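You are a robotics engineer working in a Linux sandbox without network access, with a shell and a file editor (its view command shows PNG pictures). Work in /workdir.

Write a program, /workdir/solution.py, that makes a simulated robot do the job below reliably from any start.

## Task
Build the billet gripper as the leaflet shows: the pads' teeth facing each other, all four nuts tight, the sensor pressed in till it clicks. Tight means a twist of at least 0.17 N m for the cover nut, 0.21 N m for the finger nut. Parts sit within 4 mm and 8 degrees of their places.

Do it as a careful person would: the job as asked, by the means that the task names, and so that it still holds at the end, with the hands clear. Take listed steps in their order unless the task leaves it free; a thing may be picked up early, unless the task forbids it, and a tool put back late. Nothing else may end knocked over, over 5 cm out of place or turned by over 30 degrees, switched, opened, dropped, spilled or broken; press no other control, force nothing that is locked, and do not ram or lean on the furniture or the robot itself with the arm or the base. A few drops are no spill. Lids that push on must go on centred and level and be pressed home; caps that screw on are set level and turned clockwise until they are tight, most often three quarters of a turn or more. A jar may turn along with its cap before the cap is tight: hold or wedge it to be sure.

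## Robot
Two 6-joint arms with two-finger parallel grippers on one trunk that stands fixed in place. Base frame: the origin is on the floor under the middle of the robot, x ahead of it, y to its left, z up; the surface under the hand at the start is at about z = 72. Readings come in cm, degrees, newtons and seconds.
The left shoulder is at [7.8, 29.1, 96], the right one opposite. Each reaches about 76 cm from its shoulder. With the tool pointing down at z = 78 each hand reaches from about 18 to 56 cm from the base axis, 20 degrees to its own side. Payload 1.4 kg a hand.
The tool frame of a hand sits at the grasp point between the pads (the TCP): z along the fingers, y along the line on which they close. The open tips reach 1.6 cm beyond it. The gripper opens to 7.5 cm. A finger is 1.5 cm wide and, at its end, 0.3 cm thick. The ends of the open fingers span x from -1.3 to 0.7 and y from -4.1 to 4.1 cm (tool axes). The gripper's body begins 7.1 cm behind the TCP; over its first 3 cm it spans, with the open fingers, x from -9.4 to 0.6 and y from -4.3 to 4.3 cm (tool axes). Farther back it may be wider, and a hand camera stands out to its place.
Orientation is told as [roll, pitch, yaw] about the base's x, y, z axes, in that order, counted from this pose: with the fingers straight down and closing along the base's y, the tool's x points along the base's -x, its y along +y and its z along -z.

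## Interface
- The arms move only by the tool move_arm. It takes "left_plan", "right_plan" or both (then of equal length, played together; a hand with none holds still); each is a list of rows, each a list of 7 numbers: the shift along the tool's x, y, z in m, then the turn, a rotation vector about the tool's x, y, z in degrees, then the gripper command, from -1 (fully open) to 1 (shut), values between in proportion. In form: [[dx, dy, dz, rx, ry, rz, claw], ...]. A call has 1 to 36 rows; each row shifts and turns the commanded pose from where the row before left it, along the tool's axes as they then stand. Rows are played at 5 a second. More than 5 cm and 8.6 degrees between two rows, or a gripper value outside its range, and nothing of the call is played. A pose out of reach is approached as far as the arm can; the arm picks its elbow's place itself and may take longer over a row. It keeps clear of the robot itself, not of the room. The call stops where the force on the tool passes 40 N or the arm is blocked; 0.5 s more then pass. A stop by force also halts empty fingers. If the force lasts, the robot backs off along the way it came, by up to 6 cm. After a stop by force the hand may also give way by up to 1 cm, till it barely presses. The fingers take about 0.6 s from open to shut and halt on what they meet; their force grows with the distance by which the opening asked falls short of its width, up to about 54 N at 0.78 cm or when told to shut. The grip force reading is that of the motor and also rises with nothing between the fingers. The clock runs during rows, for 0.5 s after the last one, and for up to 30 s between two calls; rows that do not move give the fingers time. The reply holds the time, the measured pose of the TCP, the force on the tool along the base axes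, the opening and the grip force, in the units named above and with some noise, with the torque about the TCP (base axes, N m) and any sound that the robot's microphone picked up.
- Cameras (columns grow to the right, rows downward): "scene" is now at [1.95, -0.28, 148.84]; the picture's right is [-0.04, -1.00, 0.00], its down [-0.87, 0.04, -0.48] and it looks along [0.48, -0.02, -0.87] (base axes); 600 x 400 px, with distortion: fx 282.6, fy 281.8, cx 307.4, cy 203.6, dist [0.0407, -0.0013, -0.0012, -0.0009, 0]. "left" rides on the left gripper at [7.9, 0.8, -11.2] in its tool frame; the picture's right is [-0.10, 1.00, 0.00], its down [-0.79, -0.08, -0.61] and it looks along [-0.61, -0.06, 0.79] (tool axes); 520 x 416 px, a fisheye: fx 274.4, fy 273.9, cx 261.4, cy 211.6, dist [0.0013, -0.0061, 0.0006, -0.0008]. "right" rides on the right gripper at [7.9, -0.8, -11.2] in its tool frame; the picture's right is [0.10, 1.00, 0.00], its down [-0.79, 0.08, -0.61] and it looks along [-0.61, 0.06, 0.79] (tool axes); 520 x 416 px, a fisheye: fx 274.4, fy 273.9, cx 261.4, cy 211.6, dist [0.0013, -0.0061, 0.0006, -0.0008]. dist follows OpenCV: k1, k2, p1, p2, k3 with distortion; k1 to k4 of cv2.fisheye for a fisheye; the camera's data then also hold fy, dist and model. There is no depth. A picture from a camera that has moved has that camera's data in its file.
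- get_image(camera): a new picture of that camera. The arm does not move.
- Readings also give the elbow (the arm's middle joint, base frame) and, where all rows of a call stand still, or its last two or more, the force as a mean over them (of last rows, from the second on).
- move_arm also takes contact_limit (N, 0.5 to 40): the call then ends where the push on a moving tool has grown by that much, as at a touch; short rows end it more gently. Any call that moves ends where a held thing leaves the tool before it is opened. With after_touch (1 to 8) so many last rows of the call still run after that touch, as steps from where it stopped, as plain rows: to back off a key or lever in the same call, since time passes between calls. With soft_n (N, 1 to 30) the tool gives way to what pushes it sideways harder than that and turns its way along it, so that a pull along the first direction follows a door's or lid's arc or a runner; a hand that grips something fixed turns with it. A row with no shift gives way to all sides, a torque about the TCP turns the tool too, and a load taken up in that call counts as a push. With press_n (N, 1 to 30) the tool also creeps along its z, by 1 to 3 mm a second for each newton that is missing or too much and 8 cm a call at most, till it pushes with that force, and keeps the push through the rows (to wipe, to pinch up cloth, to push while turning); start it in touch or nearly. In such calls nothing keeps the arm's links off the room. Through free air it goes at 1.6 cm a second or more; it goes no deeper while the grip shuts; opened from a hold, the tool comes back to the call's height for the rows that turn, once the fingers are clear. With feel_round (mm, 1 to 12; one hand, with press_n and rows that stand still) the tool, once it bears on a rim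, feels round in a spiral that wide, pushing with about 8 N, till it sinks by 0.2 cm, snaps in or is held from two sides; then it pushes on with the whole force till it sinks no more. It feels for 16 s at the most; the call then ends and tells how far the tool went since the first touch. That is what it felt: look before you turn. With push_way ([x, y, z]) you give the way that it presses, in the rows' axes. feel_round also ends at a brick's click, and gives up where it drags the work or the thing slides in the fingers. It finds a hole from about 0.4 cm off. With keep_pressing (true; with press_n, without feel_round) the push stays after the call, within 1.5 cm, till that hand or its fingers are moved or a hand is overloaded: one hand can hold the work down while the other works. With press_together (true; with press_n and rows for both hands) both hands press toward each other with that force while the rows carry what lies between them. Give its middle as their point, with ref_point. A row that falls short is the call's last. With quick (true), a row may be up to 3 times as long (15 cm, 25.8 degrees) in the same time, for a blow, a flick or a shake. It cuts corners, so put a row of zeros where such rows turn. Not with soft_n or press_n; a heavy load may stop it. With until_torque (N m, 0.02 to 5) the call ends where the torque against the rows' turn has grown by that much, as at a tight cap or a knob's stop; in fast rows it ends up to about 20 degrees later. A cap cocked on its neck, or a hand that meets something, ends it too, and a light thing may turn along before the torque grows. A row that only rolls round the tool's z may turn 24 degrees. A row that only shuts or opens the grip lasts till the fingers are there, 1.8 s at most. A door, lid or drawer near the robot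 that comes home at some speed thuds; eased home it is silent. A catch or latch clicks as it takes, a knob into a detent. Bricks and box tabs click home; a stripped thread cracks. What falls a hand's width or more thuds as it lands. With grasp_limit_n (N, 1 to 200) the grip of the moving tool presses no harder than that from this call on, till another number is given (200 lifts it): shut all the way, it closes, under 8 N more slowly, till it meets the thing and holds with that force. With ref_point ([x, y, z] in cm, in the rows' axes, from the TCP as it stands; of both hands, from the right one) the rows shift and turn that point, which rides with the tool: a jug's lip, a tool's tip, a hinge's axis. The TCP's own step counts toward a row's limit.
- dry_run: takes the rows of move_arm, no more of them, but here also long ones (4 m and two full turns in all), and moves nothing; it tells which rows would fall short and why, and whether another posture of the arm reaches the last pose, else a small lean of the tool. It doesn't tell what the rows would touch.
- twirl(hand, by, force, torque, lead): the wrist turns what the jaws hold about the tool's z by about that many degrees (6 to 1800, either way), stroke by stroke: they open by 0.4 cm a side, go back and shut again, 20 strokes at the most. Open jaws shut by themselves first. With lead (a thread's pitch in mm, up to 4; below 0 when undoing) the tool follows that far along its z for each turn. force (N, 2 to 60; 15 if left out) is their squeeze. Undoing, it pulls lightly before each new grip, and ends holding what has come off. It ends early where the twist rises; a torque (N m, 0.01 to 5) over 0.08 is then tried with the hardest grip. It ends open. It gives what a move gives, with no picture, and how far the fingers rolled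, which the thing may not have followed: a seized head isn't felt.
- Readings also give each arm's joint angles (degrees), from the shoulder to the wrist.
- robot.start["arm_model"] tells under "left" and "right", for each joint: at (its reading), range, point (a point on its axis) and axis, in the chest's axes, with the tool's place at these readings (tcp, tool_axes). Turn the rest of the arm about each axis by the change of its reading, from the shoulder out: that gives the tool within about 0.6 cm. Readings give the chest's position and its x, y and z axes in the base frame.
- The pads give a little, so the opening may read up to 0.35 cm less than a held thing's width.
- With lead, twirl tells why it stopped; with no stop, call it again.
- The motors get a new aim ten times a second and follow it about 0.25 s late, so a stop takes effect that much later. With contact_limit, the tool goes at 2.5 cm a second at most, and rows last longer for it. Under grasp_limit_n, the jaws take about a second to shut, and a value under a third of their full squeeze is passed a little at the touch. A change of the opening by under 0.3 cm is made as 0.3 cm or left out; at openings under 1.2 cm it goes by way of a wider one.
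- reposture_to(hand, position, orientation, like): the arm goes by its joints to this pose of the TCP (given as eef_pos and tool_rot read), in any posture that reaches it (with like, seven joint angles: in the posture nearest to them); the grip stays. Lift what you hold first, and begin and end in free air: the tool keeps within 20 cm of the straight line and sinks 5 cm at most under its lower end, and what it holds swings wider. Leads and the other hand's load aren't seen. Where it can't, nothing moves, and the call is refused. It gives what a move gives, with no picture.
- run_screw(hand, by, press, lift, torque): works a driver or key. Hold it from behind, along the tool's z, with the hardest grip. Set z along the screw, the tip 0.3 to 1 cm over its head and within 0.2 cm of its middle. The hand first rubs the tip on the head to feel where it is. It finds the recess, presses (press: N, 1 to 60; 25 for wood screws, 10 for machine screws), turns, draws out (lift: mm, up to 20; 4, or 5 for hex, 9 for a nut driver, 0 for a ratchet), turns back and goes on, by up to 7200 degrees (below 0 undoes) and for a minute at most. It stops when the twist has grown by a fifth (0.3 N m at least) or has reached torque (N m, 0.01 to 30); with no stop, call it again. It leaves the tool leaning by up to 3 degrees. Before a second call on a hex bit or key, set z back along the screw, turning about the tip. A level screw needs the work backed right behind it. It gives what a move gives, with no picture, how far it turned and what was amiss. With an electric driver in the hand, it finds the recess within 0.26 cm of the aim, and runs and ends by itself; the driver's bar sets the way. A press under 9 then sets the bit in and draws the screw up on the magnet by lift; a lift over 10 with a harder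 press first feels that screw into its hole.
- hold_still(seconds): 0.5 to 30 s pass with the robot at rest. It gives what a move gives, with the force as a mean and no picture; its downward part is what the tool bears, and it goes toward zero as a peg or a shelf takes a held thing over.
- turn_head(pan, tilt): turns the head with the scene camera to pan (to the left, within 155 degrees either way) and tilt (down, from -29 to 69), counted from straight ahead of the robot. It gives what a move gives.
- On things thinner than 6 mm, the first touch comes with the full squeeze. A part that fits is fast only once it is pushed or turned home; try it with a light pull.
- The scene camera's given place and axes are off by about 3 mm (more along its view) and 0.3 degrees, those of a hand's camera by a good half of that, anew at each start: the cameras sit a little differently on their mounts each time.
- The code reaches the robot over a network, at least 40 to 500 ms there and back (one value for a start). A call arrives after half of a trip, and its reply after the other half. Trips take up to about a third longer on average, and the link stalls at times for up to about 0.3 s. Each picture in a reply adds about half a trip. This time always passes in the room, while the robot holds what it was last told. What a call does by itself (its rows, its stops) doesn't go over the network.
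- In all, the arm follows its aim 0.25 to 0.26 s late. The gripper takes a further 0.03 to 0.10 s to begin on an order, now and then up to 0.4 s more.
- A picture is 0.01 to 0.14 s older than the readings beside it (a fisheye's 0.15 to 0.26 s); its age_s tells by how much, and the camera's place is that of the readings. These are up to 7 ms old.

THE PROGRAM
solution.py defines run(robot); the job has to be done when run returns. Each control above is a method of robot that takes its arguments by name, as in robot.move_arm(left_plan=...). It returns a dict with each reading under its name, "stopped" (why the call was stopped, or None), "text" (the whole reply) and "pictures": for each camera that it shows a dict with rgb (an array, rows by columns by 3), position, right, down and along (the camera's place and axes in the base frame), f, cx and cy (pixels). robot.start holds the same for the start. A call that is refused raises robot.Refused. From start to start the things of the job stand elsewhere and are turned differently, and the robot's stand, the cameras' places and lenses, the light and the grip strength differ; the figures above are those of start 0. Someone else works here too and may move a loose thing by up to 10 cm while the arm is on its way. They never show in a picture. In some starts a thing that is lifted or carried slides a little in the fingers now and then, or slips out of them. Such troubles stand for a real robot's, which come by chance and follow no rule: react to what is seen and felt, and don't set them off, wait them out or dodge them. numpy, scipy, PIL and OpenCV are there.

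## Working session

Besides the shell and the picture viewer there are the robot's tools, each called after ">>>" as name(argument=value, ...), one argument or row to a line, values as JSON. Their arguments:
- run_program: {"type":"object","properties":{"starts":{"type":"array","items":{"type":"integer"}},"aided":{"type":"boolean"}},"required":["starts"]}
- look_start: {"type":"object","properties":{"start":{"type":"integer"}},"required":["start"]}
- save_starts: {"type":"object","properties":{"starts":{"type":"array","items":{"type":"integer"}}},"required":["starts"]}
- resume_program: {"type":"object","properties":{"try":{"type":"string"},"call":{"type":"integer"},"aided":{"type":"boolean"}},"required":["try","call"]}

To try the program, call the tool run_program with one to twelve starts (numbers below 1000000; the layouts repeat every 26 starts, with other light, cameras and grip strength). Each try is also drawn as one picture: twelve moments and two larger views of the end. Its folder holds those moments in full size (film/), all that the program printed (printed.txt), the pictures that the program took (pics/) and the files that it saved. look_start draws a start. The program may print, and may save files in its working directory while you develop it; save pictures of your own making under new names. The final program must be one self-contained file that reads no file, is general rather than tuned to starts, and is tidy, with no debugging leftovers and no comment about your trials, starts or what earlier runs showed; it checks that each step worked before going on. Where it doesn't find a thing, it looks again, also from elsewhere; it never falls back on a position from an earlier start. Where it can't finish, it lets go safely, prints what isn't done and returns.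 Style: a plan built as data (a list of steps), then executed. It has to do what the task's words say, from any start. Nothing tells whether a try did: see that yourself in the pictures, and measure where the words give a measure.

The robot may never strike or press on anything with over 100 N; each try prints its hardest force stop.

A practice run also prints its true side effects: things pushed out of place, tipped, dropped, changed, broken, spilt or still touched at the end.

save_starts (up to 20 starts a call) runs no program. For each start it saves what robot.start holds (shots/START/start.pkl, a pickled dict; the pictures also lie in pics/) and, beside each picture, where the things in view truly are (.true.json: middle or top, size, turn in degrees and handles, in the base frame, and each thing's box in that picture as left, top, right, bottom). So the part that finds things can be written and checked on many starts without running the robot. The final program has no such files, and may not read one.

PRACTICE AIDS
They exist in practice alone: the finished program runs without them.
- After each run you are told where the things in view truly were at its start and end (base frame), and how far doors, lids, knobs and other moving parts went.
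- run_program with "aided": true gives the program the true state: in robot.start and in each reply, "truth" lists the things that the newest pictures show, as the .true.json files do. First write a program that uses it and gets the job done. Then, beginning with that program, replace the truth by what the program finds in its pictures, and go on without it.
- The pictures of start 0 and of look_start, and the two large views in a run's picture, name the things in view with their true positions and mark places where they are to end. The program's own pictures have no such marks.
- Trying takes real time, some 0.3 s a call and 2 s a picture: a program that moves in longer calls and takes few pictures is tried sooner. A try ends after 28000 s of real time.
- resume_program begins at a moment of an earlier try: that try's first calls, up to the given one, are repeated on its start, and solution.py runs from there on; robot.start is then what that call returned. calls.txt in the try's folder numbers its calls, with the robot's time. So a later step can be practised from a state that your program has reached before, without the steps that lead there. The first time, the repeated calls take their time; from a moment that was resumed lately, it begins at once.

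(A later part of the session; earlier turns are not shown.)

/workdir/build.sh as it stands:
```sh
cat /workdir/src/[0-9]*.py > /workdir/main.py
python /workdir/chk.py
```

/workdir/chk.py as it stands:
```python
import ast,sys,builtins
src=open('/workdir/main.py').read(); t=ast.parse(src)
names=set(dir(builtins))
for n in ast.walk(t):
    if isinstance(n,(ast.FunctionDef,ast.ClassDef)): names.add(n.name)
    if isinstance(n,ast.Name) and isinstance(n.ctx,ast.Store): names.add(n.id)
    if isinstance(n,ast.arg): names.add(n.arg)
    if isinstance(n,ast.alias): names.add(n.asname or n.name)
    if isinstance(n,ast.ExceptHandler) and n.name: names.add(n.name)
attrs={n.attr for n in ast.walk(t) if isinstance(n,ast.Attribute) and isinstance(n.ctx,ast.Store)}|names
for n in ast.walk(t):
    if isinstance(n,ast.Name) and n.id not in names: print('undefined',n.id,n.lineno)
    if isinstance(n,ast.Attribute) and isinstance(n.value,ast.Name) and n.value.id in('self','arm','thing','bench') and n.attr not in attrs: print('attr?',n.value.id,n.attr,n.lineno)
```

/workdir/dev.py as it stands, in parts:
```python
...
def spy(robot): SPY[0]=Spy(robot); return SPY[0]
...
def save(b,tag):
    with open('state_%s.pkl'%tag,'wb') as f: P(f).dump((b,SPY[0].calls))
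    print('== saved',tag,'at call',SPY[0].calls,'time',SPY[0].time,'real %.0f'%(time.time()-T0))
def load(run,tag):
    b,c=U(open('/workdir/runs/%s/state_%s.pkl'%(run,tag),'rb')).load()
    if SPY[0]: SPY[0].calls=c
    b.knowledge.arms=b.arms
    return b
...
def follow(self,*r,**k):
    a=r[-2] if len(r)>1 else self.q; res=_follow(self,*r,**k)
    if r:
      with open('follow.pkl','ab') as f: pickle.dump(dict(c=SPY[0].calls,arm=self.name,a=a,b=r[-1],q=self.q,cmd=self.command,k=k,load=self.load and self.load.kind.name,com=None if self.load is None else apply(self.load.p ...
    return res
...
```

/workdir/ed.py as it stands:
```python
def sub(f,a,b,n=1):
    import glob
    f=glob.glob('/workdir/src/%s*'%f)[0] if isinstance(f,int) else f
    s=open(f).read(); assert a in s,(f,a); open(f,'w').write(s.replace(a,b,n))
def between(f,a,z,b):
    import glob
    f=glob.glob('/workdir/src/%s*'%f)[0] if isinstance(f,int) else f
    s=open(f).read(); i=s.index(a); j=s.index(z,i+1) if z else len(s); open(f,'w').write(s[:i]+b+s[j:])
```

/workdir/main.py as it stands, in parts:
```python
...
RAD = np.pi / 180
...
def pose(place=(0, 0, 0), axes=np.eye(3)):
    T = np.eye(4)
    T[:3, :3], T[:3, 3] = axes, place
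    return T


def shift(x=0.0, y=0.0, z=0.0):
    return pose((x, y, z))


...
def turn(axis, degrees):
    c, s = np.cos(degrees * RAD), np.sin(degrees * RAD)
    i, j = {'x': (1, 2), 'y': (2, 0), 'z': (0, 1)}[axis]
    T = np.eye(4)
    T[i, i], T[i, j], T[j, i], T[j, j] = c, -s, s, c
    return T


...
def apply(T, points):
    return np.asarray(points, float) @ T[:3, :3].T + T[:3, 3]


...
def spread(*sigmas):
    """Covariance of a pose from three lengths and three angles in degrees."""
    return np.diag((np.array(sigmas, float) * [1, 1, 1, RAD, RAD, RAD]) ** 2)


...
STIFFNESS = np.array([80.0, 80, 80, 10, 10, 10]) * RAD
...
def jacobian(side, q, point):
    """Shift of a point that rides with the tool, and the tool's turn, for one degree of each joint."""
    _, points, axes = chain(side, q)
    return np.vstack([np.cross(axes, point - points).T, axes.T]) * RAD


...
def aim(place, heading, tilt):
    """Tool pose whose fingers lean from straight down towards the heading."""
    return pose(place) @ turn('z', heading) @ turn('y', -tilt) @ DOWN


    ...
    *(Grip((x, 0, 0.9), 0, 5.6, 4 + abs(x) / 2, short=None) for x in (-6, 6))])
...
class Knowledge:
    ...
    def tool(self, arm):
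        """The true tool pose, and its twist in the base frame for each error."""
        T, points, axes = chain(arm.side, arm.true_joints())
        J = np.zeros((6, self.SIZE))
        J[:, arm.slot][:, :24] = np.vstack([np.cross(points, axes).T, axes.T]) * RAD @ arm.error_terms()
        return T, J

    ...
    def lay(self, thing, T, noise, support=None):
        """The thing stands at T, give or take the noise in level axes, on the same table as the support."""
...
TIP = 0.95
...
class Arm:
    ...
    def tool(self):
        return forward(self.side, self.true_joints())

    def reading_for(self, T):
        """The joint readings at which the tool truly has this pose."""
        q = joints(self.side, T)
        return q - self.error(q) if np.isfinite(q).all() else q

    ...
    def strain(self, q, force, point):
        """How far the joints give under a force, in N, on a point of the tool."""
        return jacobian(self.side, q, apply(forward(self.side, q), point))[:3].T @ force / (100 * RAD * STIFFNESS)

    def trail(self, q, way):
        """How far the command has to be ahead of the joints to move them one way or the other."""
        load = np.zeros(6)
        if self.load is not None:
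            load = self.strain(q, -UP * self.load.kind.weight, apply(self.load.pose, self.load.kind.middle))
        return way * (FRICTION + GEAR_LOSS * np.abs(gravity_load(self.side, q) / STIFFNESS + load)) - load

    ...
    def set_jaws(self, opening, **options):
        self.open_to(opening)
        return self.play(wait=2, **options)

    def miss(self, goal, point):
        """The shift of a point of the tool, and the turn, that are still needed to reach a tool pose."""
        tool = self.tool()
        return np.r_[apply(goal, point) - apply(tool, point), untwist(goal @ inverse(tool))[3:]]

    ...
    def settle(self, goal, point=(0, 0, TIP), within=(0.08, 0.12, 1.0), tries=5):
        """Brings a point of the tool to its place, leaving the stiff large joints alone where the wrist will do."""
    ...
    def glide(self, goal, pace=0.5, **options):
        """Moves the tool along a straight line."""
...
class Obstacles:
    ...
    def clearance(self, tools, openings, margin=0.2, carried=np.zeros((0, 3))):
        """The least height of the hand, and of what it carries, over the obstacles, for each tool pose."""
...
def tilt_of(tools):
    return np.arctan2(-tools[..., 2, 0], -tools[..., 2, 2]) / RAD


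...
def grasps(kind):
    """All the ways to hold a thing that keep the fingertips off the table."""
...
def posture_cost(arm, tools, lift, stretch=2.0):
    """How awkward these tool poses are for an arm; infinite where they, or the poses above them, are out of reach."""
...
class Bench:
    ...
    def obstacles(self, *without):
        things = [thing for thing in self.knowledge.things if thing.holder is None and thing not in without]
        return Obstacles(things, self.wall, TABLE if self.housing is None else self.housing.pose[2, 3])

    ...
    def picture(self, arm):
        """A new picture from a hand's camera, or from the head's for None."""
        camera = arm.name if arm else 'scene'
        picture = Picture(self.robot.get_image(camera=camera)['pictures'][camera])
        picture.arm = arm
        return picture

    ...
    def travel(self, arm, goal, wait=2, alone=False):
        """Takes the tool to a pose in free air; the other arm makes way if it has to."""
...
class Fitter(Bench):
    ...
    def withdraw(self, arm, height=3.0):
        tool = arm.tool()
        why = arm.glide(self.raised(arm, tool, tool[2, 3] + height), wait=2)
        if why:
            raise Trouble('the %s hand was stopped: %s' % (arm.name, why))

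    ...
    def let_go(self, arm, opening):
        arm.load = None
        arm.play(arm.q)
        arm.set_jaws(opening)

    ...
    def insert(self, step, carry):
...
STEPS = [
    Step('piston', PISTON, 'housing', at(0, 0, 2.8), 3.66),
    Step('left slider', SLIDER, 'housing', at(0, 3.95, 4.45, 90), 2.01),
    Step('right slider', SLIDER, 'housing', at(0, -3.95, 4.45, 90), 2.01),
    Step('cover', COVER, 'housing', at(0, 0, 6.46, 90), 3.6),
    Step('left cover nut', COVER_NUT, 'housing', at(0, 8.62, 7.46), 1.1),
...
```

```bash
cd /workdir && cat > src/8_nuts.py <<'E'

# ---------------------------------------------------------------- nuts

def spanner(grasp, centre, heading):
    return pose(centre) @ turn('z', heading) @ grasp.held


def plan_stroke(nut, centre, drop, arms, obstacles):
    """The arm, the grasp and the range of headings that turn a nut farthest with the least strain."""
    headings, best = np.arange(180, -181, -5), None
    for arm, grasp in product(arms, grasps(nut)):
        if not -11 < tilt_of(grasp.held) < 56:
            continue
        tools = np.array([spanner(grasp, centre, heading) for heading in headings])
        cost = np.maximum(posture_cost(arm, tools, 0.5, 3.0), posture_cost(arm, shift(z=-drop) @ tools, 0.0, 3.0))
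        free = cost < 4.5
        free[free] = obstacles.clearance(shift(z=-drop) @ tools[free], grasp.span + 0.9) > 0.02
        ends = np.flatnonzero(np.diff(np.r_[0, free, 0])).reshape(-1, 2)
        for first, last in ends:
            merit = min(last - first - 1, 30) * 5 - 8 * cost[first:last].mean()
            if best is None or merit > best[0]:
                best = merit, arm, grasp, headings[first:last]
    return best
E
python - <<'E'
from ed import *
sub(4,"    def trail(",'''    def wrench(self, point):
        """The force and the torque with which the tool bears on something at this point, from the joints' give."""
        J = jacobian(self.side, self.q, point) / RAD
        J[:3] /= 100
        return np.linalg.solve(J.T, STIFFNESS * (self.command - self.q))

    def trail(''')
E
sh build.sh
cat > solution.py <<'E'
import sys; sys.path.insert(0,'/workdir')
from dev import *
def run(robot):
    robot=spy(robot); b=load('020_start0','on'); s=STEPS[4]; c,aim=b.extra; a=c.arm; nut=a.load
    seat=aim.seat()[:3,3]; b.let_go(a,3.4); nut.fitted=True; b.knowledge.lay(nut,shift(z=.7)@aim.seat(),spread(.02,.02,.1,.1,.1,1),b.housing)
    m,a2,g,H=plan_stroke(s.kind,seat+[0,0,.7],.7,b.arms,b.obstacles(nut)); print(m,a2.name,tilt_of(g.held),H[0],H[-1],g.held[:3,3])
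    assert a2 is a
    z=.7
    def at(h,dz=0): return a.reading_for(spanner(g,seat+[0,0,z+dz],h))
    b.withdraw(a,2); b.travel(a,spanner(g,seat+[0,0,z+2],H[0]))
    for k in range(12):
        G=spanner(g,seat+[0,0,z],H[0]); a.glide(G) if k==0 else a.follow(*[at(h) for h in H[::-1]][1:]) 
        m0=a.miss(G,(0,0,TIP))[:3]; a.settle(G,within=(.15,.15,2),tries=3); m1=a.miss(G,(0,0,TIP))[:3]
        a.set_jaws(0,grasp_limit_n=15); z0=apply(a.tool(),(0,0,TIP))[2]; o=a.opening
        a.follow(*[at(h,-.3) for h in H[1:]]); w=a.wrench(seat+[0,0,1.5]); z1=apply(a.tool(),(0,0,TIP))[2]
        t=a.reply['left_torque']; a.set_jaws(3.4); b.picture(a)
        T=[t for t in robot.truth if t['name']=='cover nut' and t['centre'][2]>76]
        print(k,m0,m1,'open',o,'dz %.2f'%(z1-z0),'w',w,t,T and (T[0]['centre'],T[0]['yaw']))
        if T: z=T[0]['centre'][2]-80.2
    b.extra=(g,H,seat,z,nut); save(b,'turned')
E
```

```text
(no output)
```

>>> resume_program(
  try="020_start0",
  call=246,
  aided=true,
)

```text
start 0: the program ran to its end; ended at 614 s after 116 calls; force stops 0; side effects: bg cover is still touched; picture: runs/021_start0/film.png
truly, at the start (base frame, cm): wedge piston middle [43.3, 30.2, 75.4], turned 148.0 degrees; cover plate middle [57.0, 30.2, 72.5], turned -58.0 degrees; jaw slider middle [47.1, -27.3, 74.8], turned -29.0 degrees; gripper finger middle [39.0, 17.6, 72.8], turned 94.0 degrees; toothed pad middle [33.6, -4.4, 72.8], turned -162.0 degrees; jaw slider middle [72.5, -29.4, 74.8], turned -133.0 degrees; gripper finger middle [40.1, 24.7, 72.8], turned -99.0 degrees; toothed pad middle [56.7, -36.6, 72.8], turned -154.0 degrees; cover nut middle [62.9, -18.6, 72.7], turned 8.0 degrees; finger nut middle [29.8, -33.5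, 72.7], turned 145.0 degrees; cover nut middle [34.5, 11.5, 72.7], turned -35.0 degrees; finger nut middle [35.8, -32.0, 72.7], turned 116.0 degrees; jaw sensor middle [28.8, -19.5, 72.8], turned -141.0 degrees; short billet middle [39.8, -57.5, 73.6], turned -87.0 degrees; short billet middle [39.8, -66.0, 73.6], turned -94.0 degrees; short billet middle [52.8, -57.5, 73.6], turned 88.0 degrees
truly, at the end (base frame, cm): wedge piston middle [50.9, -1.0, 78.2], turned 118.0 degrees; cover plate middle [50.8, -1.1, 79.1], turned -89.0 degrees; jaw slider middle [50.8, 3.0, 79.4], turned -90.0 degrees; gripper finger middle [39.0, 17.6, 72.8], turned 94.0 degrees; toothed pad middle [33.6, -4.4, 72.8], turned -162.0 degrees; jaw slider middle [50.8, -5.0, 79.4], turned -90.0 degrees; gripper finger middle [40.1, 24.7, 72.8], turned -99.0 degrees; toothed pad middle [56.7, -36.6, 72.8], turned -154.0 degrees; cover nut middle [62.9, -18.6, 72.7], turned 8.0 degrees; finger nut middle [29.8, -33.5, 72.7], turned 145.0 degrees; cover nut middle [50.8, 7.6, 80.3], turned -68.0 degrees; finger nut middle [35.8, -32.0, 72.7], turned 116.0 degrees; jaw sensor middle [28.8, -19.5, 72.8], turned -141.0 degrees; leaflet middle [80.4, -1.4, 85.3], turned -92.0 degrees; short billet middle [39.8, -57.5, 73.6], turned -87.0 degrees; short billet middle [39.8, -66.0, 73.6], turned -94.0 degrees
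143.94198574668184 left 25.000000000000007 70 -120 [-0.4   0.    1.91]
0 [0.18 0.07 0.25] [ 0.01  0.01 -0.04] open 2.28 dz -0.06 w [ 73.55 -23.25  10.38   6.66  18.94  -5.83] [-0.04, 0.0, 0.06] ([50.8, 7.6, 80.8], 135.0)
1 [ 0.19 -0.23  0.12] [-0.2   0.1  -0.37] open 2.31 dz -0.18 w [ 85.54 -26.99  12.43   7.73  21.96  -6.81] [-0.04, 0.01, 0.06] ([50.8, 7.6, 80.8], -50.0)
2 [ 0.22 -0.02  0.25] [ 0.07 -0.01 -0.25] open 2.31 dz -0.13 w [ 52.26 -16.27   5.82   4.66  13.52  -4.24] [-0.05, 0.04, 0.06] ([50.8, 7.6, 80.7], 121.0)
3 [0.14 0.   0.23] [-0.17  0.29  0.18] open 2.3 dz -0.03 w [ 82.77 -26.25  12.02   7.39  21.02  -6.61] [0.01, 0.02, 0.12] ([50.8, 7.6, 80.7], -72.0)
4 [0.23 0.04 0.27] [ 0.04  0.21 -0.23] open 2.3 dz -0.11 w [ 70.85 -22.49   9.77   6.31  18.07  -5.62] [-0.07, -0.04, 0.04] ([50.8, 7.6, 80.6], 103.0)
5 [0.17 0.16 0.25] [-0.08  0.1  -0.08] open 2.31 dz -0.09 w [ 47.15 -14.49   5.57   4.03  11.95  -3.79] [0.01, -0.14, 0.07] ([50.8, 7.6, 80.6], -85.0)
6 [0.02 0.33 0.17] [ 0.06 -0.01  0.07] open 2.31 dz -0.08 w [ 73.21 -22.84  10.31   6.39  18.49  -5.73] [-0.03, -0.07, 0.02] ([50.8, 7.6, 80.5], 84.0)
7 [-0.02  0.18  0.23] [-0.01 -0.06  0.2 ] open 2.3 dz -0.03 w [ 36.37 -10.37   4.55   2.89   9.06  -2.91] [0.04, 0.01, 0.05] ([50.8, 7.6, 80.5], -104.0)
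8 [-0.04  0.19  0.39] [-0.1   0.06 -0.03] open 2.31 dz -0.17 w [ 42.42 -12.77   4.29   3.55  10.78  -3.44] [0.01, 0.02, 0.08] ([50.8, 7.6, 80.4], 74.0)
9 [-0.01  0.22  0.35] [-0.47  0.13  0.09] open 2.31 dz -0.11 w [ 46.44 -13.56   5.63   3.77  11.63  -3.65] [-0.02, 0.09, 0.04] ([50.8, 7.6, 80.4], -112.0)
10 [0.02 0.19 0.31] [-0.05  0.04  0.15] open 2.31 dz -0.13 w [ 53.62 -16.09   6.66   4.48  13.47  -4.24] [-0.03, -0.01, 0.03] ([50.8, 7.6, 80.3], 58.0)
11 [-0.29  0.15  0.18] [-0.04  0.14  0.04] open 2.28 dz 0.07 w [29.62 -6.76  2.86  2.26  7.18 -2.31] [-0.01, 0.01, 0.01] ([50.8, 7.6, 80.3], -68.0)
== saved turned at call 362 time 613.9 real 107
```

```bash
cd /workdir && ls && wc -l src/*.py dev.py solution.py && cat build.sh ed.py solution.py dev.py
```

```text
H.pkl
__pycache__
ba.py
ba0.py
build.sh
camT.pkl
chk.py
dev.py
ds.py
ed.py
geo.py
hT.pkl
hT1.0.pkl
hT1.3.pkl
hT1.5.pkl
hT1.8.pkl
hT2.2.pkl
kin.py
main.py
models.py
mont.py
mot.py
pics
plot.py
runs
shots
solution.py
src
start0
t1.py
t10.py
t11.py
t2.py
t3.py
t4.py
t5.py
t6.py
t7.py
t8.py
t9.py
tr.py
v
vis.py
  163 src/1_geo.py
  267 src/2_shapes.py
  299 src/3_pictures.py
  326 src/4_state.py
  148 src/5_plan.py
  275 src/6_look.py
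  292 src/7_fit.py
   23 src/8_nuts.py
   24 src/9_steps.py
  103 dev.py
   20 solution.py
 1940 total
cat /workdir/src/[0-9]*.py > /workdir/main.py
python /workdir/chk.py
def sub(f,a,b,n=1):
    import glob
    f=glob.glob('/workdir/src/%s*'%f)[0] if isinstance(f,int) else f
    s=open(f).read(); assert a in s,(f,a); open(f,'w').write(s.replace(a,b,n))
def between(f,a,z,b):
    import glob
    f=glob.glob('/workdir/src/%s*'%f)[0] if isinstance(f,int) else f
    s=open(f).read(); i=s.index(a); j=s.index(z,i+1) if z else len(s); open(f,'w').write(s[:i]+b+s[j:])
import sys; sys.path.insert(0,'/workdir')
from dev import *
def run(robot):
    robot=spy(robot); b=load('020_start0','on'); s=STEPS[4]; c,aim=b.extra; a=c.arm; nut=a.load
    seat=aim.seat()[:3,3]; b.let_go(a,3.4); nut.fitted=True; b.knowledge.lay(nut,shift(z=.7)@aim.seat(),spread(.02,.02,.1,.1,.1,1),b.housing)
    m,a2,g,H=plan_stroke(s.kind,seat+[0,0,.7],.7,b.arms,b.obstacles(nut)); print(m,a2.name,tilt_of(g.held),H[0],H[-1],g.held[:3,3])
    assert a2 is a
    z=.7
    def at(h,dz=0): return a.reading_for(spanner(g,seat+[0,0,z+dz],h))
    b.withdraw(a,2); b.travel(a,spanner(g,seat+[0,0,z+2],H[0]))
    for k in range(12):
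        G=spanner(g,seat+[0,0,z],H[0]); a.glide(G) if k==0 else a.follow(*[at(h) for h in H[::-1]][1:]) 
        m0=a.miss(G,(0,0,TIP))[:3]; a.settle(G,within=(.15,.15,2),tries=3); m1=a.miss(G,(0,0,TIP))[:3]
        a.set_jaws(0,grasp_limit_n=15); z0=apply(a.tool(),(0,0,TIP))[2]; o=a.opening
        a.follow(*[at(h,-.3) for h in H[1:]]); w=a.wrench(seat+[0,0,1.5]); z1=apply(a.tool(),(0,0,TIP))[2]
        t=a.reply['left_torque']; a.set_jaws(3.4); b.picture(a)
        T=[t for t in robot.truth if t['name']=='cover nut' and t['centre'][2]>76]
        print(k,m0,m1,'open',o,'dz %.2f'%(z1-z0),'w',w,t,T and (T[0]['centre'],T[0]['yaw']))
        if T: z=T[0]['centre'][2]-80.2
    b.extra=(g,H,seat,z,nut); save(b,'turned')
"""development helpers: tracing, drawing, state saving"""
import sys,pickle,time,os,traceback
import main
from main import *
np.set_printoptions(precision=2,suppress=True,linewidth=220)
class Spy:
    def __init__(s,robot): s._r=robot; s.calls=0; s.start=robot.start; s.Refused=robot.Refused; s.truth=None; s.npic=0; s.time=0
    def __getattr__(s,n):
        if n.startswith('_'): raise AttributeError(n)
        f=getattr(s._r,n)
        def g(**k):
            r=f(**k); s.calls+=1; s.npic+=n=='get_image'; s.time=r.get('time',s.time)
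            if r.get("truth"): s.truth=r["truth"]
            extra=[l for l in r['text'].split('\n') if not l.startswith(('left','right','chest','head','time'))]
            if extra and n!='get_image': print('   #%d %s: %s'%(s.calls,n,extra))
            return r
        return g
QUIET=set(); SPY=[None]; SAVE=[True]
def overlay(picture,items,size=420,gain=1.4):
    a=np.clip(255*(picture.rgb[:,:,::-1]/255.*gain)**0.8,0,255).astype(np.uint8)
    U=np.vstack([picture.outline(sh,T,o)[1] for sh,T,o in items]+[np.zeros((0,2))]); h,w=a.shape[:2]
    c=(max(0,int(U[:,0].min())-14),max(0,int(U[:,1].min())-14),min(w,int(U[:,0].max())+14),min(h,int(U[:,1].max())+14)) if len(U) else (0,0,w,h)
    k=size/max(c[2]-c[0],c[3]-c[1]); a=cv2.resize(a[c[1]:c[3],c[0]:c[2]],None,fx=k,fy=k,interpolation=cv2.INTER_CUBIC)
    for u in (U-c[:2]+.5)*k-.5: cv2.circle(a,(int(u[0]*16),int(u[1]*16)),13,(0,0,255),-1,cv2.LINE_AA,4)
    return a[::-1,::-1].copy() if picture.fisheye else a
def trace(what,*a):
    c=SPY[0].calls if SPY[0] else 0
    if what=='measure':
        picture,thing,fit,blur,surprise=a
        if SPY[0] and picture.arm:
            with open('meas.pkl','ab') as f: pickle.dump(dict(c=c,arm=picture.arm.name,q=picture.arm.q,cmd=picture.arm.command,mount=picture.arm.mount,kind=thing.kind.name,held=thing.holder and thing.holder.name,T=fit.pose,told=fit.told,quality=fit.quality,npic=SPY[0].npic),f)
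        if thing.kind.name not in QUIET or surprise>3.5 or fit.quality<.55: print('  #%d %s sees %s%s q%.2f n%d blur %.1f surprise %.1f'%(c,picture.arm.name[0] if picture.arm else 'head',thing.kind.name,'(held)' if thing.holder else '',fit.quality,fit.amount,blur,surprise))
        if SAVE[0]:
            os.makedirs('m',exist_ok=True); im=overlay(picture,[(thing.kind.shape,fit.pose,thing)]); cv2.putText(im,'%d q%.2f'%(c,fit.quality),(3,14),0,.5,(0,255,255),1); cv2.imwrite('m/%04d_%s.jpg'%(c,thing.kind.name.replace(' ','')),im)
    else: print('#%d'%c,what,*[np.round(x,2) if isinstance(x,(float,np.floating)) else x for x in a])
main.trace=trace
def spy(robot): SPY[0]=Spy(robot); return SPY[0]
KINDS={k.name:k for k in PARTS+(HOUSING,BLOCK)}
class P(pickle.Pickler):
    def persistent_id(s,o):
        if isinstance(o,Kind): return o.name
        if isinstance(o,Spy): return 'robot'
class U(pickle.Unpickler):
    def persistent_load(s,i): return SPY[0] if i=='robot' else KINDS[i]
def save(b,tag):
    with open('state_%s.pkl'%tag,'wb') as f: P(f).dump((b,SPY[0].calls))
    print('== saved',tag,'at call',SPY[0].calls,'time',SPY[0].time,'real %.0f'%(time.time()-T0))
def load(run,tag):
    b,c=U(open('/workdir/runs/%s/state_%s.pkl'%(run,tag),'rb')).load()
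    if SPY[0]: SPY[0].calls=c
    b.knowledge.arms=b.arms
    return b
def fresh(robot):
    b=Fitter(robot); b.survey(); b.built['housing']=b.housing; stock(b)
    for a in b.arms: b.calibrate(a); b.park(a)
    print(b.housing.pose[:3,3],heading(b.housing.pose),[b.knowledge.errors[a.slot][[0,1,2,3,4,5,24,25,26]] for a in b.arms])
    return b
def tru(b,name):
    for t in SPY[0].truth or []:
        if name in t['name']: print('   TRUE',t['name'],t['centre'],t['yaw'],t['tilt'])
def heading(T,k=0): return np.arctan2(T[1,k],T[0,k])/RAD
def stock(b):
    print('stock:','; '.join('%s %.2f %s %.0f'%(t.kind.name,t.score,t.centre().round(1),heading(t.world(),2*(t.kind is SENSOR))) for t in b.knowledge.things))
T0=time.time()

def meas(run):
    out=[]
    with open('/workdir/runs/%s/meas.pkl'%run,'rb') as f:
        while True:
            try: out.append(pickle.load(f))
            except EOFError: return out

_play=Arm.play; LOUD=[False]
def play(self,*c,**k):
    c0,q0=self.command.copy(),self.q.copy(); r=_play(self,*c,**k)
    with open('play.pkl','ab') as f: pickle.dump(dict(c=SPY[0].calls,arm=self.name,c0=c0,q0=q0,c1=self.command.copy(),q1=self.q.copy(),n=len(c),k=k,load=self.load and self.load.kind.name,force=self.reply[self.name+'_force'],torque=self.reply[self.name+'_torque'],opening=self.opening),f)
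    if LOUD[0]: print('   #%d dc'%SPY[0].calls,self.command-c0,'dq',self.q-q0,'lag',self.command-self.q)
    return r
Arm.play=play
def plays(run):
    out=[]
    with open('/workdir/runs/%s/play.pkl'%run,'rb') as f:
        while True:
            try: out.append(pickle.load(f))
            except EOFError: return out
_follow=Arm.follow
def follow(self,*r,**k):
    a=r[-2] if len(r)>1 else self.q; res=_follow(self,*r,**k)
    if r:
      with open('follow.pkl','ab') as f: pickle.dump(dict(c=SPY[0].calls,arm=self.name,a=a,b=r[-1],q=self.q,cmd=self.command,k=k,load=self.load and self.load.kind.name,com=None if self.load is None else apply(self.load.pose,self.load.kind.middle),by=sys._getframe(1).f_code.co_name+'/'+sys._getframe(2).f_code.co_name),f)
    return res
Arm.follow=follow
def logs(run,name):
    out=[]
    try:
      with open('/workdir/runs/%s/%s.pkl'%(run,name),'rb') as f:
        while True: out.append(pickle.load(f))
    except (EOFError,FileNotFoundError): return out
def snap(b,a,name,point=None,r=70,k=4):
    p=b.picture(a); im=np.clip(255*(p.rgb[:,:,::-1]/255.*1.4)**0.75,0,255).astype(np.uint8)
    if point is not None:
        u=p.project(apply(inverse(b.camera(p)),point)); im=cv2.resize(cv2.getRectSubPix(im,(2*r,2*r),(float(u[0]),float(u[1]))),None,fx=k,fy=k,interpolation=cv2.INTER_CUBIC)
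    cv2.imwrite('s_%s.png'%name,im[::-1,::-1] if a else im)
```

```bash
cd /workdir && cat src/1_geo.py src/2_shapes.py
```

```text
"""Builds the billet gripper as the leaflet shows.

The head camera finds the housing and the loose parts, the hand cameras measure them closely, and a
Kalman filter learns the errors of the arms from those pictures. Lengths are in cm, joint angles in
degrees, poses are 4x4 matrices in the base frame.
"""
from collections import namedtuple
from itertools import product

import cv2
import numpy as np
from scipy.spatial import ConvexHull
from scipy.spatial.transform import Rotation

TABLE = 72.0
UP = np.array([0.0, 0.0, 1.0])
RAD = np.pi / 180


def trace(*what):
    pass


class Trouble(Exception):
    """A step did not work out."""


# ---------------------------------------------------------------- rigid motions

def pose(place=(0, 0, 0), axes=np.eye(3)):
    T = np.eye(4)
    T[:3, :3], T[:3, 3] = axes, place
    return T


def shift(x=0.0, y=0.0, z=0.0):
    return pose((x, y, z))


def twist(v):
    """The pose that shifts by v[:3] and turns by the rotation vector v[3:]."""
    return pose(v[:3], cv2.Rodrigues(np.array(v[3:], float))[0])


def untwist(T):
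    return np.r_[T[:3, 3], Rotation.from_matrix(T[:3, :3]).as_rotvec()]


def turn(axis, degrees):
    c, s = np.cos(degrees * RAD), np.sin(degrees * RAD)
    i, j = {'x': (1, 2), 'y': (2, 0), 'z': (0, 1)}[axis]
    T = np.eye(4)
    T[i, i], T[i, j], T[j, i], T[j, j] = c, -s, s, c
    return T


def inverse(T):
    return pose(-T[:3, :3].T @ T[:3, 3], T[:3, :3].T)


def apply(T, points):
    return np.asarray(points, float) @ T[:3, :3].T + T[:3, 3]


def adjoint(T):
    A = np.zeros((6, 6))
    A[:3, :3] = A[3:, 3:] = T[:3, :3]
    A[:3, 3:] = np.cross(T[:3, 3], T[:3, :3].T).T
    return A


def gap(A, B):
    """Distance and angle in degrees between two poses."""
    v = untwist(inverse(A) @ B)
    return np.linalg.norm(v[:3]), np.linalg.norm(v[3:]) / RAD


def spread(*sigmas):
    """Covariance of a pose from three lengths and three angles in degrees."""
    return np.diag((np.array(sigmas, float) * [1, 1, 1, RAD, RAD, RAD]) ** 2)


def ramp(x, low, high):
    return np.clip((x - low) / (high - low), 0, 1)


# ---------------------------------------------------------------- kinematics

SIDES = {'left': 1.0, 'right': -1.0}
DOWN = turn('y', 180)
LOWEST = np.array([-148.0, -88, 17, -88, 2, -118])
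HIGHEST = np.array([173.0, 118, 175, 88, 178, 118])
UPPER, FORE, CROOK, WRIST = 26.4, np.hypot(24.5, 6.0), np.arctan2(6.0, 24.5), 7.404
TOOL = np.array([4.4, 0.0, 16.635])
STIFFNESS = np.array([80.0, 80, 80, 10, 10, 10]) * RAD
FRICTION = np.array([0.26, 0.11, 0.46, 0.4, 0.38, 0.38])
GEAR_LOSS = np.array([0, 0.1, 0, 0, 0, 0])


def shoulder(side):
    return np.array([6.01, 30 * side, 96.01])


def chain(side, q):
    """The tool's pose, and a point on and the direction of each joint's axis."""
    base = pose(shoulder(side)) @ turn('z', -side * q[0])
    upper = base @ shift(2) @ turn('y', q[1])
    fore = upper @ shift(z=UPPER) @ turn('y', q[2])
    link = fore @ shift(-6, 0, 24.5) @ turn('y', q[3] - 180)
    wrist = link @ shift(z=-WRIST) @ turn('x', side * (q[4] - 90))
    tool = wrist @ turn('z', side * q[5]) @ DOWN @ pose(TOOL)
    points = np.array([T[:3, 3] for T in (base, upper, fore, link, wrist, wrist)])
    pitch = base[:3, 1]
    return tool, points, np.array([-side * UP, pitch, pitch, pitch, side * link[:3, 0], side * wrist[:3, 2]])


def forward(side, q):
    return chain(side, q)[0]


def jacobian(side, q, point):
    """Shift of a point that rides with the tool, and the tool's turn, for one degree of each joint."""
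    _, points, axes = chain(side, q)
    return np.vstack([np.cross(axes, point - points).T, axes.T]) * RAD


def joints(side, T):
    """Joint angles for one or many tool poses; NaN where the arm is too short."""
    R = T[..., :3, :3]
    x, y, z = np.moveaxis(T[..., :3, 3] - R @ TOOL - shoulder(side), -1, 0)
    pan = np.arctan2(y, x)
    c, s = np.cos(pan)[..., None], np.sin(pan)[..., None]
    out, across = c * R[..., 0, :] + s * R[..., 1, :], c * R[..., 1, :] - s * R[..., 0, :]
    pitch = np.arctan2(-out[..., 2], -R[..., 2, 2])
    r, z = np.hypot(x, y) - 2 + WRIST * np.sin(pitch), z + WRIST * np.cos(pitch)
    k = (r * r + z * z - UPPER ** 2 - FORE ** 2) / (2 * UPPER * FORE)
    bend = np.arccos(np.where(np.abs(k) <= 1, k, np.nan))
    lift = np.arctan2(r, z) - np.arctan2(FORE * np.sin(bend), UPPER + FORE * np.cos(bend))
    lean, roll = np.arcsin(np.clip(across[..., 2], -1, 1)), np.arctan2(-across[..., 0], across[..., 1])
    return np.stack([-side * pan, lift, bend + CROOK, pitch + np.pi - lift - bend - CROOK,
                     np.pi / 2 + side * lean, side * roll], -1) / RAD


def room(q):
    """Degrees left to the nearest joint limit; negative when out of reach."""
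    return np.nan_to_num(np.minimum(q - LOWEST, HIGHEST - q).min(-1), nan=-90.0)


def gravity_load(side, q):
    """Rough torque of the arm's own weight on each joint, in N m."""
    tool, points, axes = chain(side, q)
    masses = ((1, (points[1] + points[2]) / 2, 1.3), (2, (points[2] + points[3]) / 2, 1.0),
              (3, (points[3] + points[4]) / 2, 0.45), (4, points[4], 0.4), (5, points[4] + 7 * tool[:3, 2], 0.75))
    load = np.zeros(6)
    for last, centre, mass in masses:
        load[:last + 1] += (axes * np.cross(centre - points, -UP)).sum(1)[:last + 1] * mass * 0.0981
    return load


def aim(place, heading, tilt):
    """Tool pose whose fingers lean from straight down towards the heading."""
    return pose(place) @ turn('z', heading) @ turn('y', -tilt) @ DOWN


# ---------------------------------------------------------------- shapes

Solid = namedtuple('Solid', 'corners planes colour marks')


def circle(x, y, r, z, n=12):
    a = np.arange(n) * 2 * np.pi / n
    return np.c_[x + r * np.cos(a), y + r * np.sin(a), np.full(n, z)]


def square(x0, x1, y0, y1, z):
    return np.array([(x0, y0, z), (x1, y0, z), (x1, y1, z), (x0, y1, z)], float)


class Shape:
    """A thing as coloured convex solids, with sample points on the edges that a camera can see."""

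    def __init__(self, step=0.15):
        self.step, self.solids, self.cones = step, [], []
        self.points, self.tangents, self.faces = np.zeros((0, 3)), np.zeros((0, 3)), np.zeros((0, 6))

    def add_edge(self, points, tangents, faces=np.zeros(6)):
        self.points = np.vstack([self.points, points])
        self.tangents = np.vstack([self.tangents, np.broadcast_to(tangents, points.shape)])
        self.faces = np.vstack([self.faces, np.tile(faces, (len(points), 1))])

    def line(self, a, b, faces=np.zeros(6)):
        """With the normals of its two faces, the line counts only where it is on the outline."""
        length = np.linalg.norm(b - a)
        n = max(1, round(length / self.step))
        self.add_edge(a + np.outer(np.arange(1, n + 1) / (n + 1), b - a), (b - a) / length, faces)

    def loop(self, corners, outline=0):
        for i, side in enumerate([(-1, 0), (0, -1), (1, 0), (0, 1)]):
            self.line(corners[i], corners[i - 1], [*side, 0, 0, 0, outline])

    def ring(self, x, y, r, z):
        n = max(12, round(2 * np.pi * r / self.step))
        self.add_edge(circle(x, y, r, z, n), np.cross(UP, circle(0, 0, 1, 0, n)))

    def solid(self, colour, *corners):
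        corners = np.vstack(corners)
        self.solids.append(Solid(corners, np.unique(ConvexHull(corners).equations.round(5), axis=0), colour, []))

    def box(self, colour, x0, x1, y0, y1, z0, z1):
        foot, top = square(x0, x1, y0, y1, z0), square(x0, x1, y0, y1, z1)
        self.solid(colour, foot, top)
        self.loop(foot)
        self.loop(top)
        for a, b in zip(foot, top):
            self.line(a, b)

    def rod(self, colour, r, z0, z1, x=0.0, y=0.0, taper=0.0, rims='top foot'):
        self.solid(colour, circle(x, y, r, z0), circle(x, y, r - taper, z1))
        n = max(1, round((z1 - z0) / self.step))
        self.cones.append((x, y, r, taper / (z1 - z0), z0, (np.arange(n) + 0.5) / n * (z1 - z0)))
        if 'top' in rims:
            self.ring(x, y, r - taper, z1)
        if 'foot' in rims:
            self.ring(x, y, r, z0)

    def hole(self, x, y, r, z):
        self.ring(x, y, r, z)
        self.solids[-1].marks.append((circle(x, y, r, z), None))

    def window(self, corners, colour=None):
        self.loop(corners)
        self.solids[-1].marks.append((corners, colour))

    def corners(self):
        return np.vstack([solid.corners for solid in self.solids])

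    def edges(self, eye):
        """Points and directions of the fixed edges and of the round parts' outlines."""
        points, tangents = [self.points], [self.tangents]
        for x, y, r, slope, z0, z in self.cones:
            towards = np.arctan2(eye[1] - y, eye[0] - x)
            half = np.arccos(np.clip((r - slope * (eye[2] - z0)) / np.hypot(eye[0] - x, eye[1] - y), -1, 1))
            for a in (towards - half, towards + half):
                c, s = np.cos(a), np.sin(a)
                points.append(np.c_[x + (r - slope * z) * c, y + (r - slope * z) * s, z0 + z])
                tangents.append(np.tile(np.array([-slope * c, -slope * s, 1]) / np.hypot(1, slope), (len(z), 1)))
        return np.vstack(points), np.vstack(tangents)

    def hides(self, points, eye, grow=-0.015):
        """Which points the solids cover, seen from the eye."""
        hidden = np.zeros(len(points), bool)
        for solid in self.solids:
            normals = solid.planes[:, :3].T
            rate = (eye - points) @ normals
            t = (grow - solid.planes[:, 3] - points @ normals) / np.where(np.abs(rate) < 1e-9, 1e-9, rate)
            hidden |= np.where(rate < 0, t, 0).max(1) < np.where(rate >= 0, t, 1).min(1)
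        return hidden


def housing_shape():
    """x points to the back, y to the left; the label and the sensor's bracket are at the front."""
    s = Shape(0.3)
    foot, top = square(-5.5, 5.5, -12, 12, 0), square(-5.5, 5.5, -12, 12, 0.58)
    s.solid('teal', foot, top)
    s.loop(foot, -1)
    s.loop(top, 1)
    s.solid('metal', circle(0, 0, 4.1, 0.58), circle(0, 0, 4.1, 1.92))
    s.box('metal', -2.81, 2.81, -10, 10, 1.92, 6.46)
    s.window(square(-1.3, 1.3, -6.55, 6.55, 6.46), 'dark')
    s.loop(np.array([(-2.83, 2.99, 2.72), (-2.83, 9.05, 2.72), (-2.83, 9.05, 4.45), (-2.83, 2.99, 4.45)]))
    s.box('metal', -5.19, -2.81, -9.41, -7.02, 3.92, 5.84)
    s.hole(-4.09, -8.22, 0.63, 5.84)
    for y in (8.62, -8.62):
        s.rod('metal', 0.25, 6.46, 8.55, y=y, rims='top')
    return s


def block_shape():
    s = Shape(0.2)
    s.box('white', -1.8, 1.8, -2.2, 2.2, 0, 2.15)
    s.hole(0, 0, 0.66, 2.15)
    return s


def piston_shape():
    s = Shape()
    s.rod('yellow', 1.22, 0, 1.5)
    s.rod('yellow', 1.22, 1.5, 3.5, taper=0.67, rims='')
    s.rod('yellow', 0.55, 3.5, 6.62, rims='')
    s.rod('yellow', 0.55, 6.62, 6.8, taper=0.1, rims='top')
    return s


def slider_shape():
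    s = Shape()
    s.box('grey', -2.45, 2.45, -1.25, 1.25, 0, 1.85)
    s.box('grey', -1.37, 1.37, -1.05, 1.05, 1.85, 3.05)
    s.box('grey', -0.77, 0.77, -0.77, 0.77, 3.05, 4.35)
    s.rod('grey', 0.36, 4.35, 5.6, rims='top')
    return s


def cover_shape():
    s = Shape(0.25)
    s.box('grey', -10, 10, -2.8, 2.8, 0, 1)
    s.hole(0, 0, 0.69, 1)
    for side in (1, -1):
        s.hole(side * 8.61, 0, 0.36, 1)
        s.window(square(side * 3.95 - 1.66, side * 3.95 + 1.66, -1.19, 1.19, 1))
    return s


def finger_shape():
    s = Shape(0.2)
    s.box('blue', -1.39, 1.39, 2.41, 5.55, 0, 1.5)
    s.window(square(-0.86, 0.86, 3.1, 4.82, 1.5))
    s.box('blue', -1.08, 1.08, -1.72, 2.41, 0, 1.45)
    s.box('blue', -1.08, 1.08, -5.55, -1.72, 0, 0.55)
    for y in (-2.74, -4.65):
        s.rod('grey', 0.23, 0.55, 1.7, y=y, rims='top')
    return s


def pad_shape():
    """The teeth face along x."""
    s = Shape()
    s.box('orange', -1.5, 1.18, -1.7, 1.7, 0, 1.6)
    for y in (0.955, -0.955):
        s.hole(-0.41, y, 0.28, 1.6)
    s.solid('dark', square(1.18, 1.5, -1.7, 1.7, 0), square(1.18, 1.5, -1.7, 1.7, 1.55))
    return s


def nut_shape(colour, r, height, bore):
    s = Shape()
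    s.rod(colour, r, 0.38, height)
    s.hole(0, 0, bore, height)
    s.solid(colour, circle(0, 0, 0.6 * r, 0), circle(0, 0, 0.6 * r, 0.38))
    return s


def sensor_shape():
    """z runs from the end that goes into the bracket to the metal tip."""
    s = Shape(0.12)
    s.rod('green', 0.6, 0, 1.76)
    s.rod('grey', 0.85, 1.76, 2.14)
    s.rod('green', 0.71, 2.14, 4.36)
    s.rod('grey', 0.47, 4.36, 5.1)
    return s


FINGER_OUTLINE = np.array([(0.7, -6.3, 2.45), (0.7, -5.5, 2.45), (0.7, -3, 1.3), (0.7, -1, 0.7), (0.7, 1.1, 0.35),
                           (0.45, 1.6, 0.3), (-0.5, 1.6, 0.3), (-1.3, 0.9, 0.35), (-3.4, -1, 0.7),
                           (-5.6, -3, 1.3), (-8.4, -5.5, 2.45), (-9, -6.3, 2.45)])


def gripper_shape(opening):
    s = Shape()
    for side in (1, -1):
        for outline in (FINGER_OUTLINE[2:-2], FINGER_OUTLINE[[0, 1, 2, -3, -2, -1]]):
            s.solid('dark', [(x, side * (opening / 2 + k * thick), z) for x, z, thick in outline for k in (0, 1)])
    s.solid('dark', square(-9.4, 0.7, -5.2, 5.2, -20), square(-9.4, 0.7, -5.2, 5.2, -6.3))
    return s


def fingertips_shape():
    """The outline of the wide open fingers as the hand's own camera sees it."""
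    s = Shape(0.08)
    outline = np.array([(-5.6, 4.19, -3), (-3.4, 3.96, -1), (-1.3, 3.79, 0.9), (-0.45, 3.78, 1.6), (0.49, 3.78, 1.6),
                        (0.53, 4.03, 1.6), (0.7, 4.055, 1), (0.7, 4.37, -1), (0.7, 5.14, -3)])
    for line in (outline, outline * [1, -1, 1]):
        for a, b in zip(line, line[1:]):
            s.line(a, b)
    return s


def resting(shape, attitude):
    """The pose, over the origin, in which a shape with this attitude lies on z = 0."""
    corners = apply(attitude, shape.corners())
    return pose(np.r_[-(corners.min(0) + corners.max(0))[:2] / 2, -corners[:, 2].min()]) @ attitude


# A grip closes through a point of the thing, along its y turned by `across`. A skewed grip lets the thing
# swing round as the jaws shut. `short` is how far over its seat it has to be let go; None: not for seating.
Grip = namedtuple('Grip', 'point across width cost skew short', defaults=(0, 0, 0))
ROUND = tuple(range(0, 360, 15))


class Kind:
    """A sort of thing: how it looks, the turns that leave it the same, how it can lie and be held."""

    def __init__(self, name, shape, count=1, spins=(0,), weight=0.0, attitudes=(np.eye(4),), grips=(), nose=(0, 0, 0)):
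        self.name, self.shape, self.count, self.spins, self.grips = name, shape, count, spins, grips
        self.colour, self.nose, self.weight = shape.solids[0].colour, nose, weight
        self.rests = [resting(shape, attitude) for attitude in attitudes]
        corners = shape.corners()
        self.middle = (corners.min(0) + corners.max(0)) / 2
        self.size = np.ptp(corners, axis=0)

    def period(self, rest):
        """The turn about the vertical after which the thing looks the same again; 0 if it always does."""
        if abs(rest[2, 2]) < 0.99:
            return 360
        return 0 if self.spins == ROUND else 360 // len(self.spins)


FINGERTIPS = fingertips_shape()
HOUSING = Kind('housing', housing_shape())
BLOCK = Kind('block', block_shape(), spins=(0, 180))
PISTON = Kind('piston', piston_shape(), 1, ROUND, 1.4, grips=[Grip((0, 0, 5.4), 0, 1.1)])
SLIDER = Kind('slider', slider_shape(), 2, (0, 180), 2.5, grips=[
    Grip((0, 0, 3.05), 0, 2.1), Grip((0, 0, 3.05), 90, 2.74),
    *(Grip((0, 0, 5.2), across, 0.72, 2, short=None) for across in range(0, 180, 15))])
COVER = Kind('cover', cover_shape(), 1, (0, 180), 2.6, grips=[
    *(Grip((x, 0, 0.9), 0, 5.6, abs(x) / 2) for x in (0, -2, 2, -4, 4)), Grip((0, 0, 1.2), 90, 4.58, 6, short=0.6),
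    *(Grip((x, 0, 0.9), 0, 5.6, 4 + abs(x) / 2, short=None) for x in (-6, 6))])
COVER_NUT = Kind('cover nut', nut_shape('dark', 1.2, 1.4, 0.33), 2, ROUND, 0.2, grips=[Grip((0, 0, 1.05), 0, 2.4)])
FINGER = Kind('finger', finger_shape(), 2, weight=0.6, nose=(0, 3.96, 0), grips=[
    Grip((0, 3.96, 0.95), 90, 2.78), Grip((0, 0.2, 0.95), 90, 2.16, short=None),
    *(Grip((0, 0.2, 0.95), 90, 2.16, 2 + abs(skew) / 20, skew, None) for skew in (-40, -20, 20, 40)),
    *(Grip((0, -2.74, 1.45), across, 0.46, 6, short=None) for across in (-30, 0, 30))])
FINGER_NUT = Kind('finger nut', nut_shape('yellow', 1.6, 1.5, 0.42), 2, ROUND, 0.3, grips=[Grip((0, 0, 1.05), 0, 3.2)])
PAD = Kind('pad', pad_shape(), 2, weight=0.3, nose=(-0.41, 0, 0), grips=[
    Grip((0, 0, 1.0), 90, 3.0), Grip((-0.2, 0, 1.0), 0, 3.4, 0.3),
    *(Grip((0, 0, 1.0), across, width, 2 + abs(skew) / 20, skew, None)
      for across, width in ((90, 3.0), (0, 3.4)) for skew in (-30, -15, 15, 30))])
SENSOR = Kind('sensor', sensor_shape(), 1, ROUND, 0.15, attitudes=[turn('y', 94)], grips=[
    Grip((0, 0, 3.3), 0, 1.42), *(Grip((0, 0, 3.3), 0, 1.42, 2 + abs(skew) / 20, skew, None) for skew in (-45, -25, 25, 45))])
PARTS = (PISTON, SLIDER, COVER, COVER_NUT, FINGER, FINGER_NUT, PAD, SENSOR)
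```

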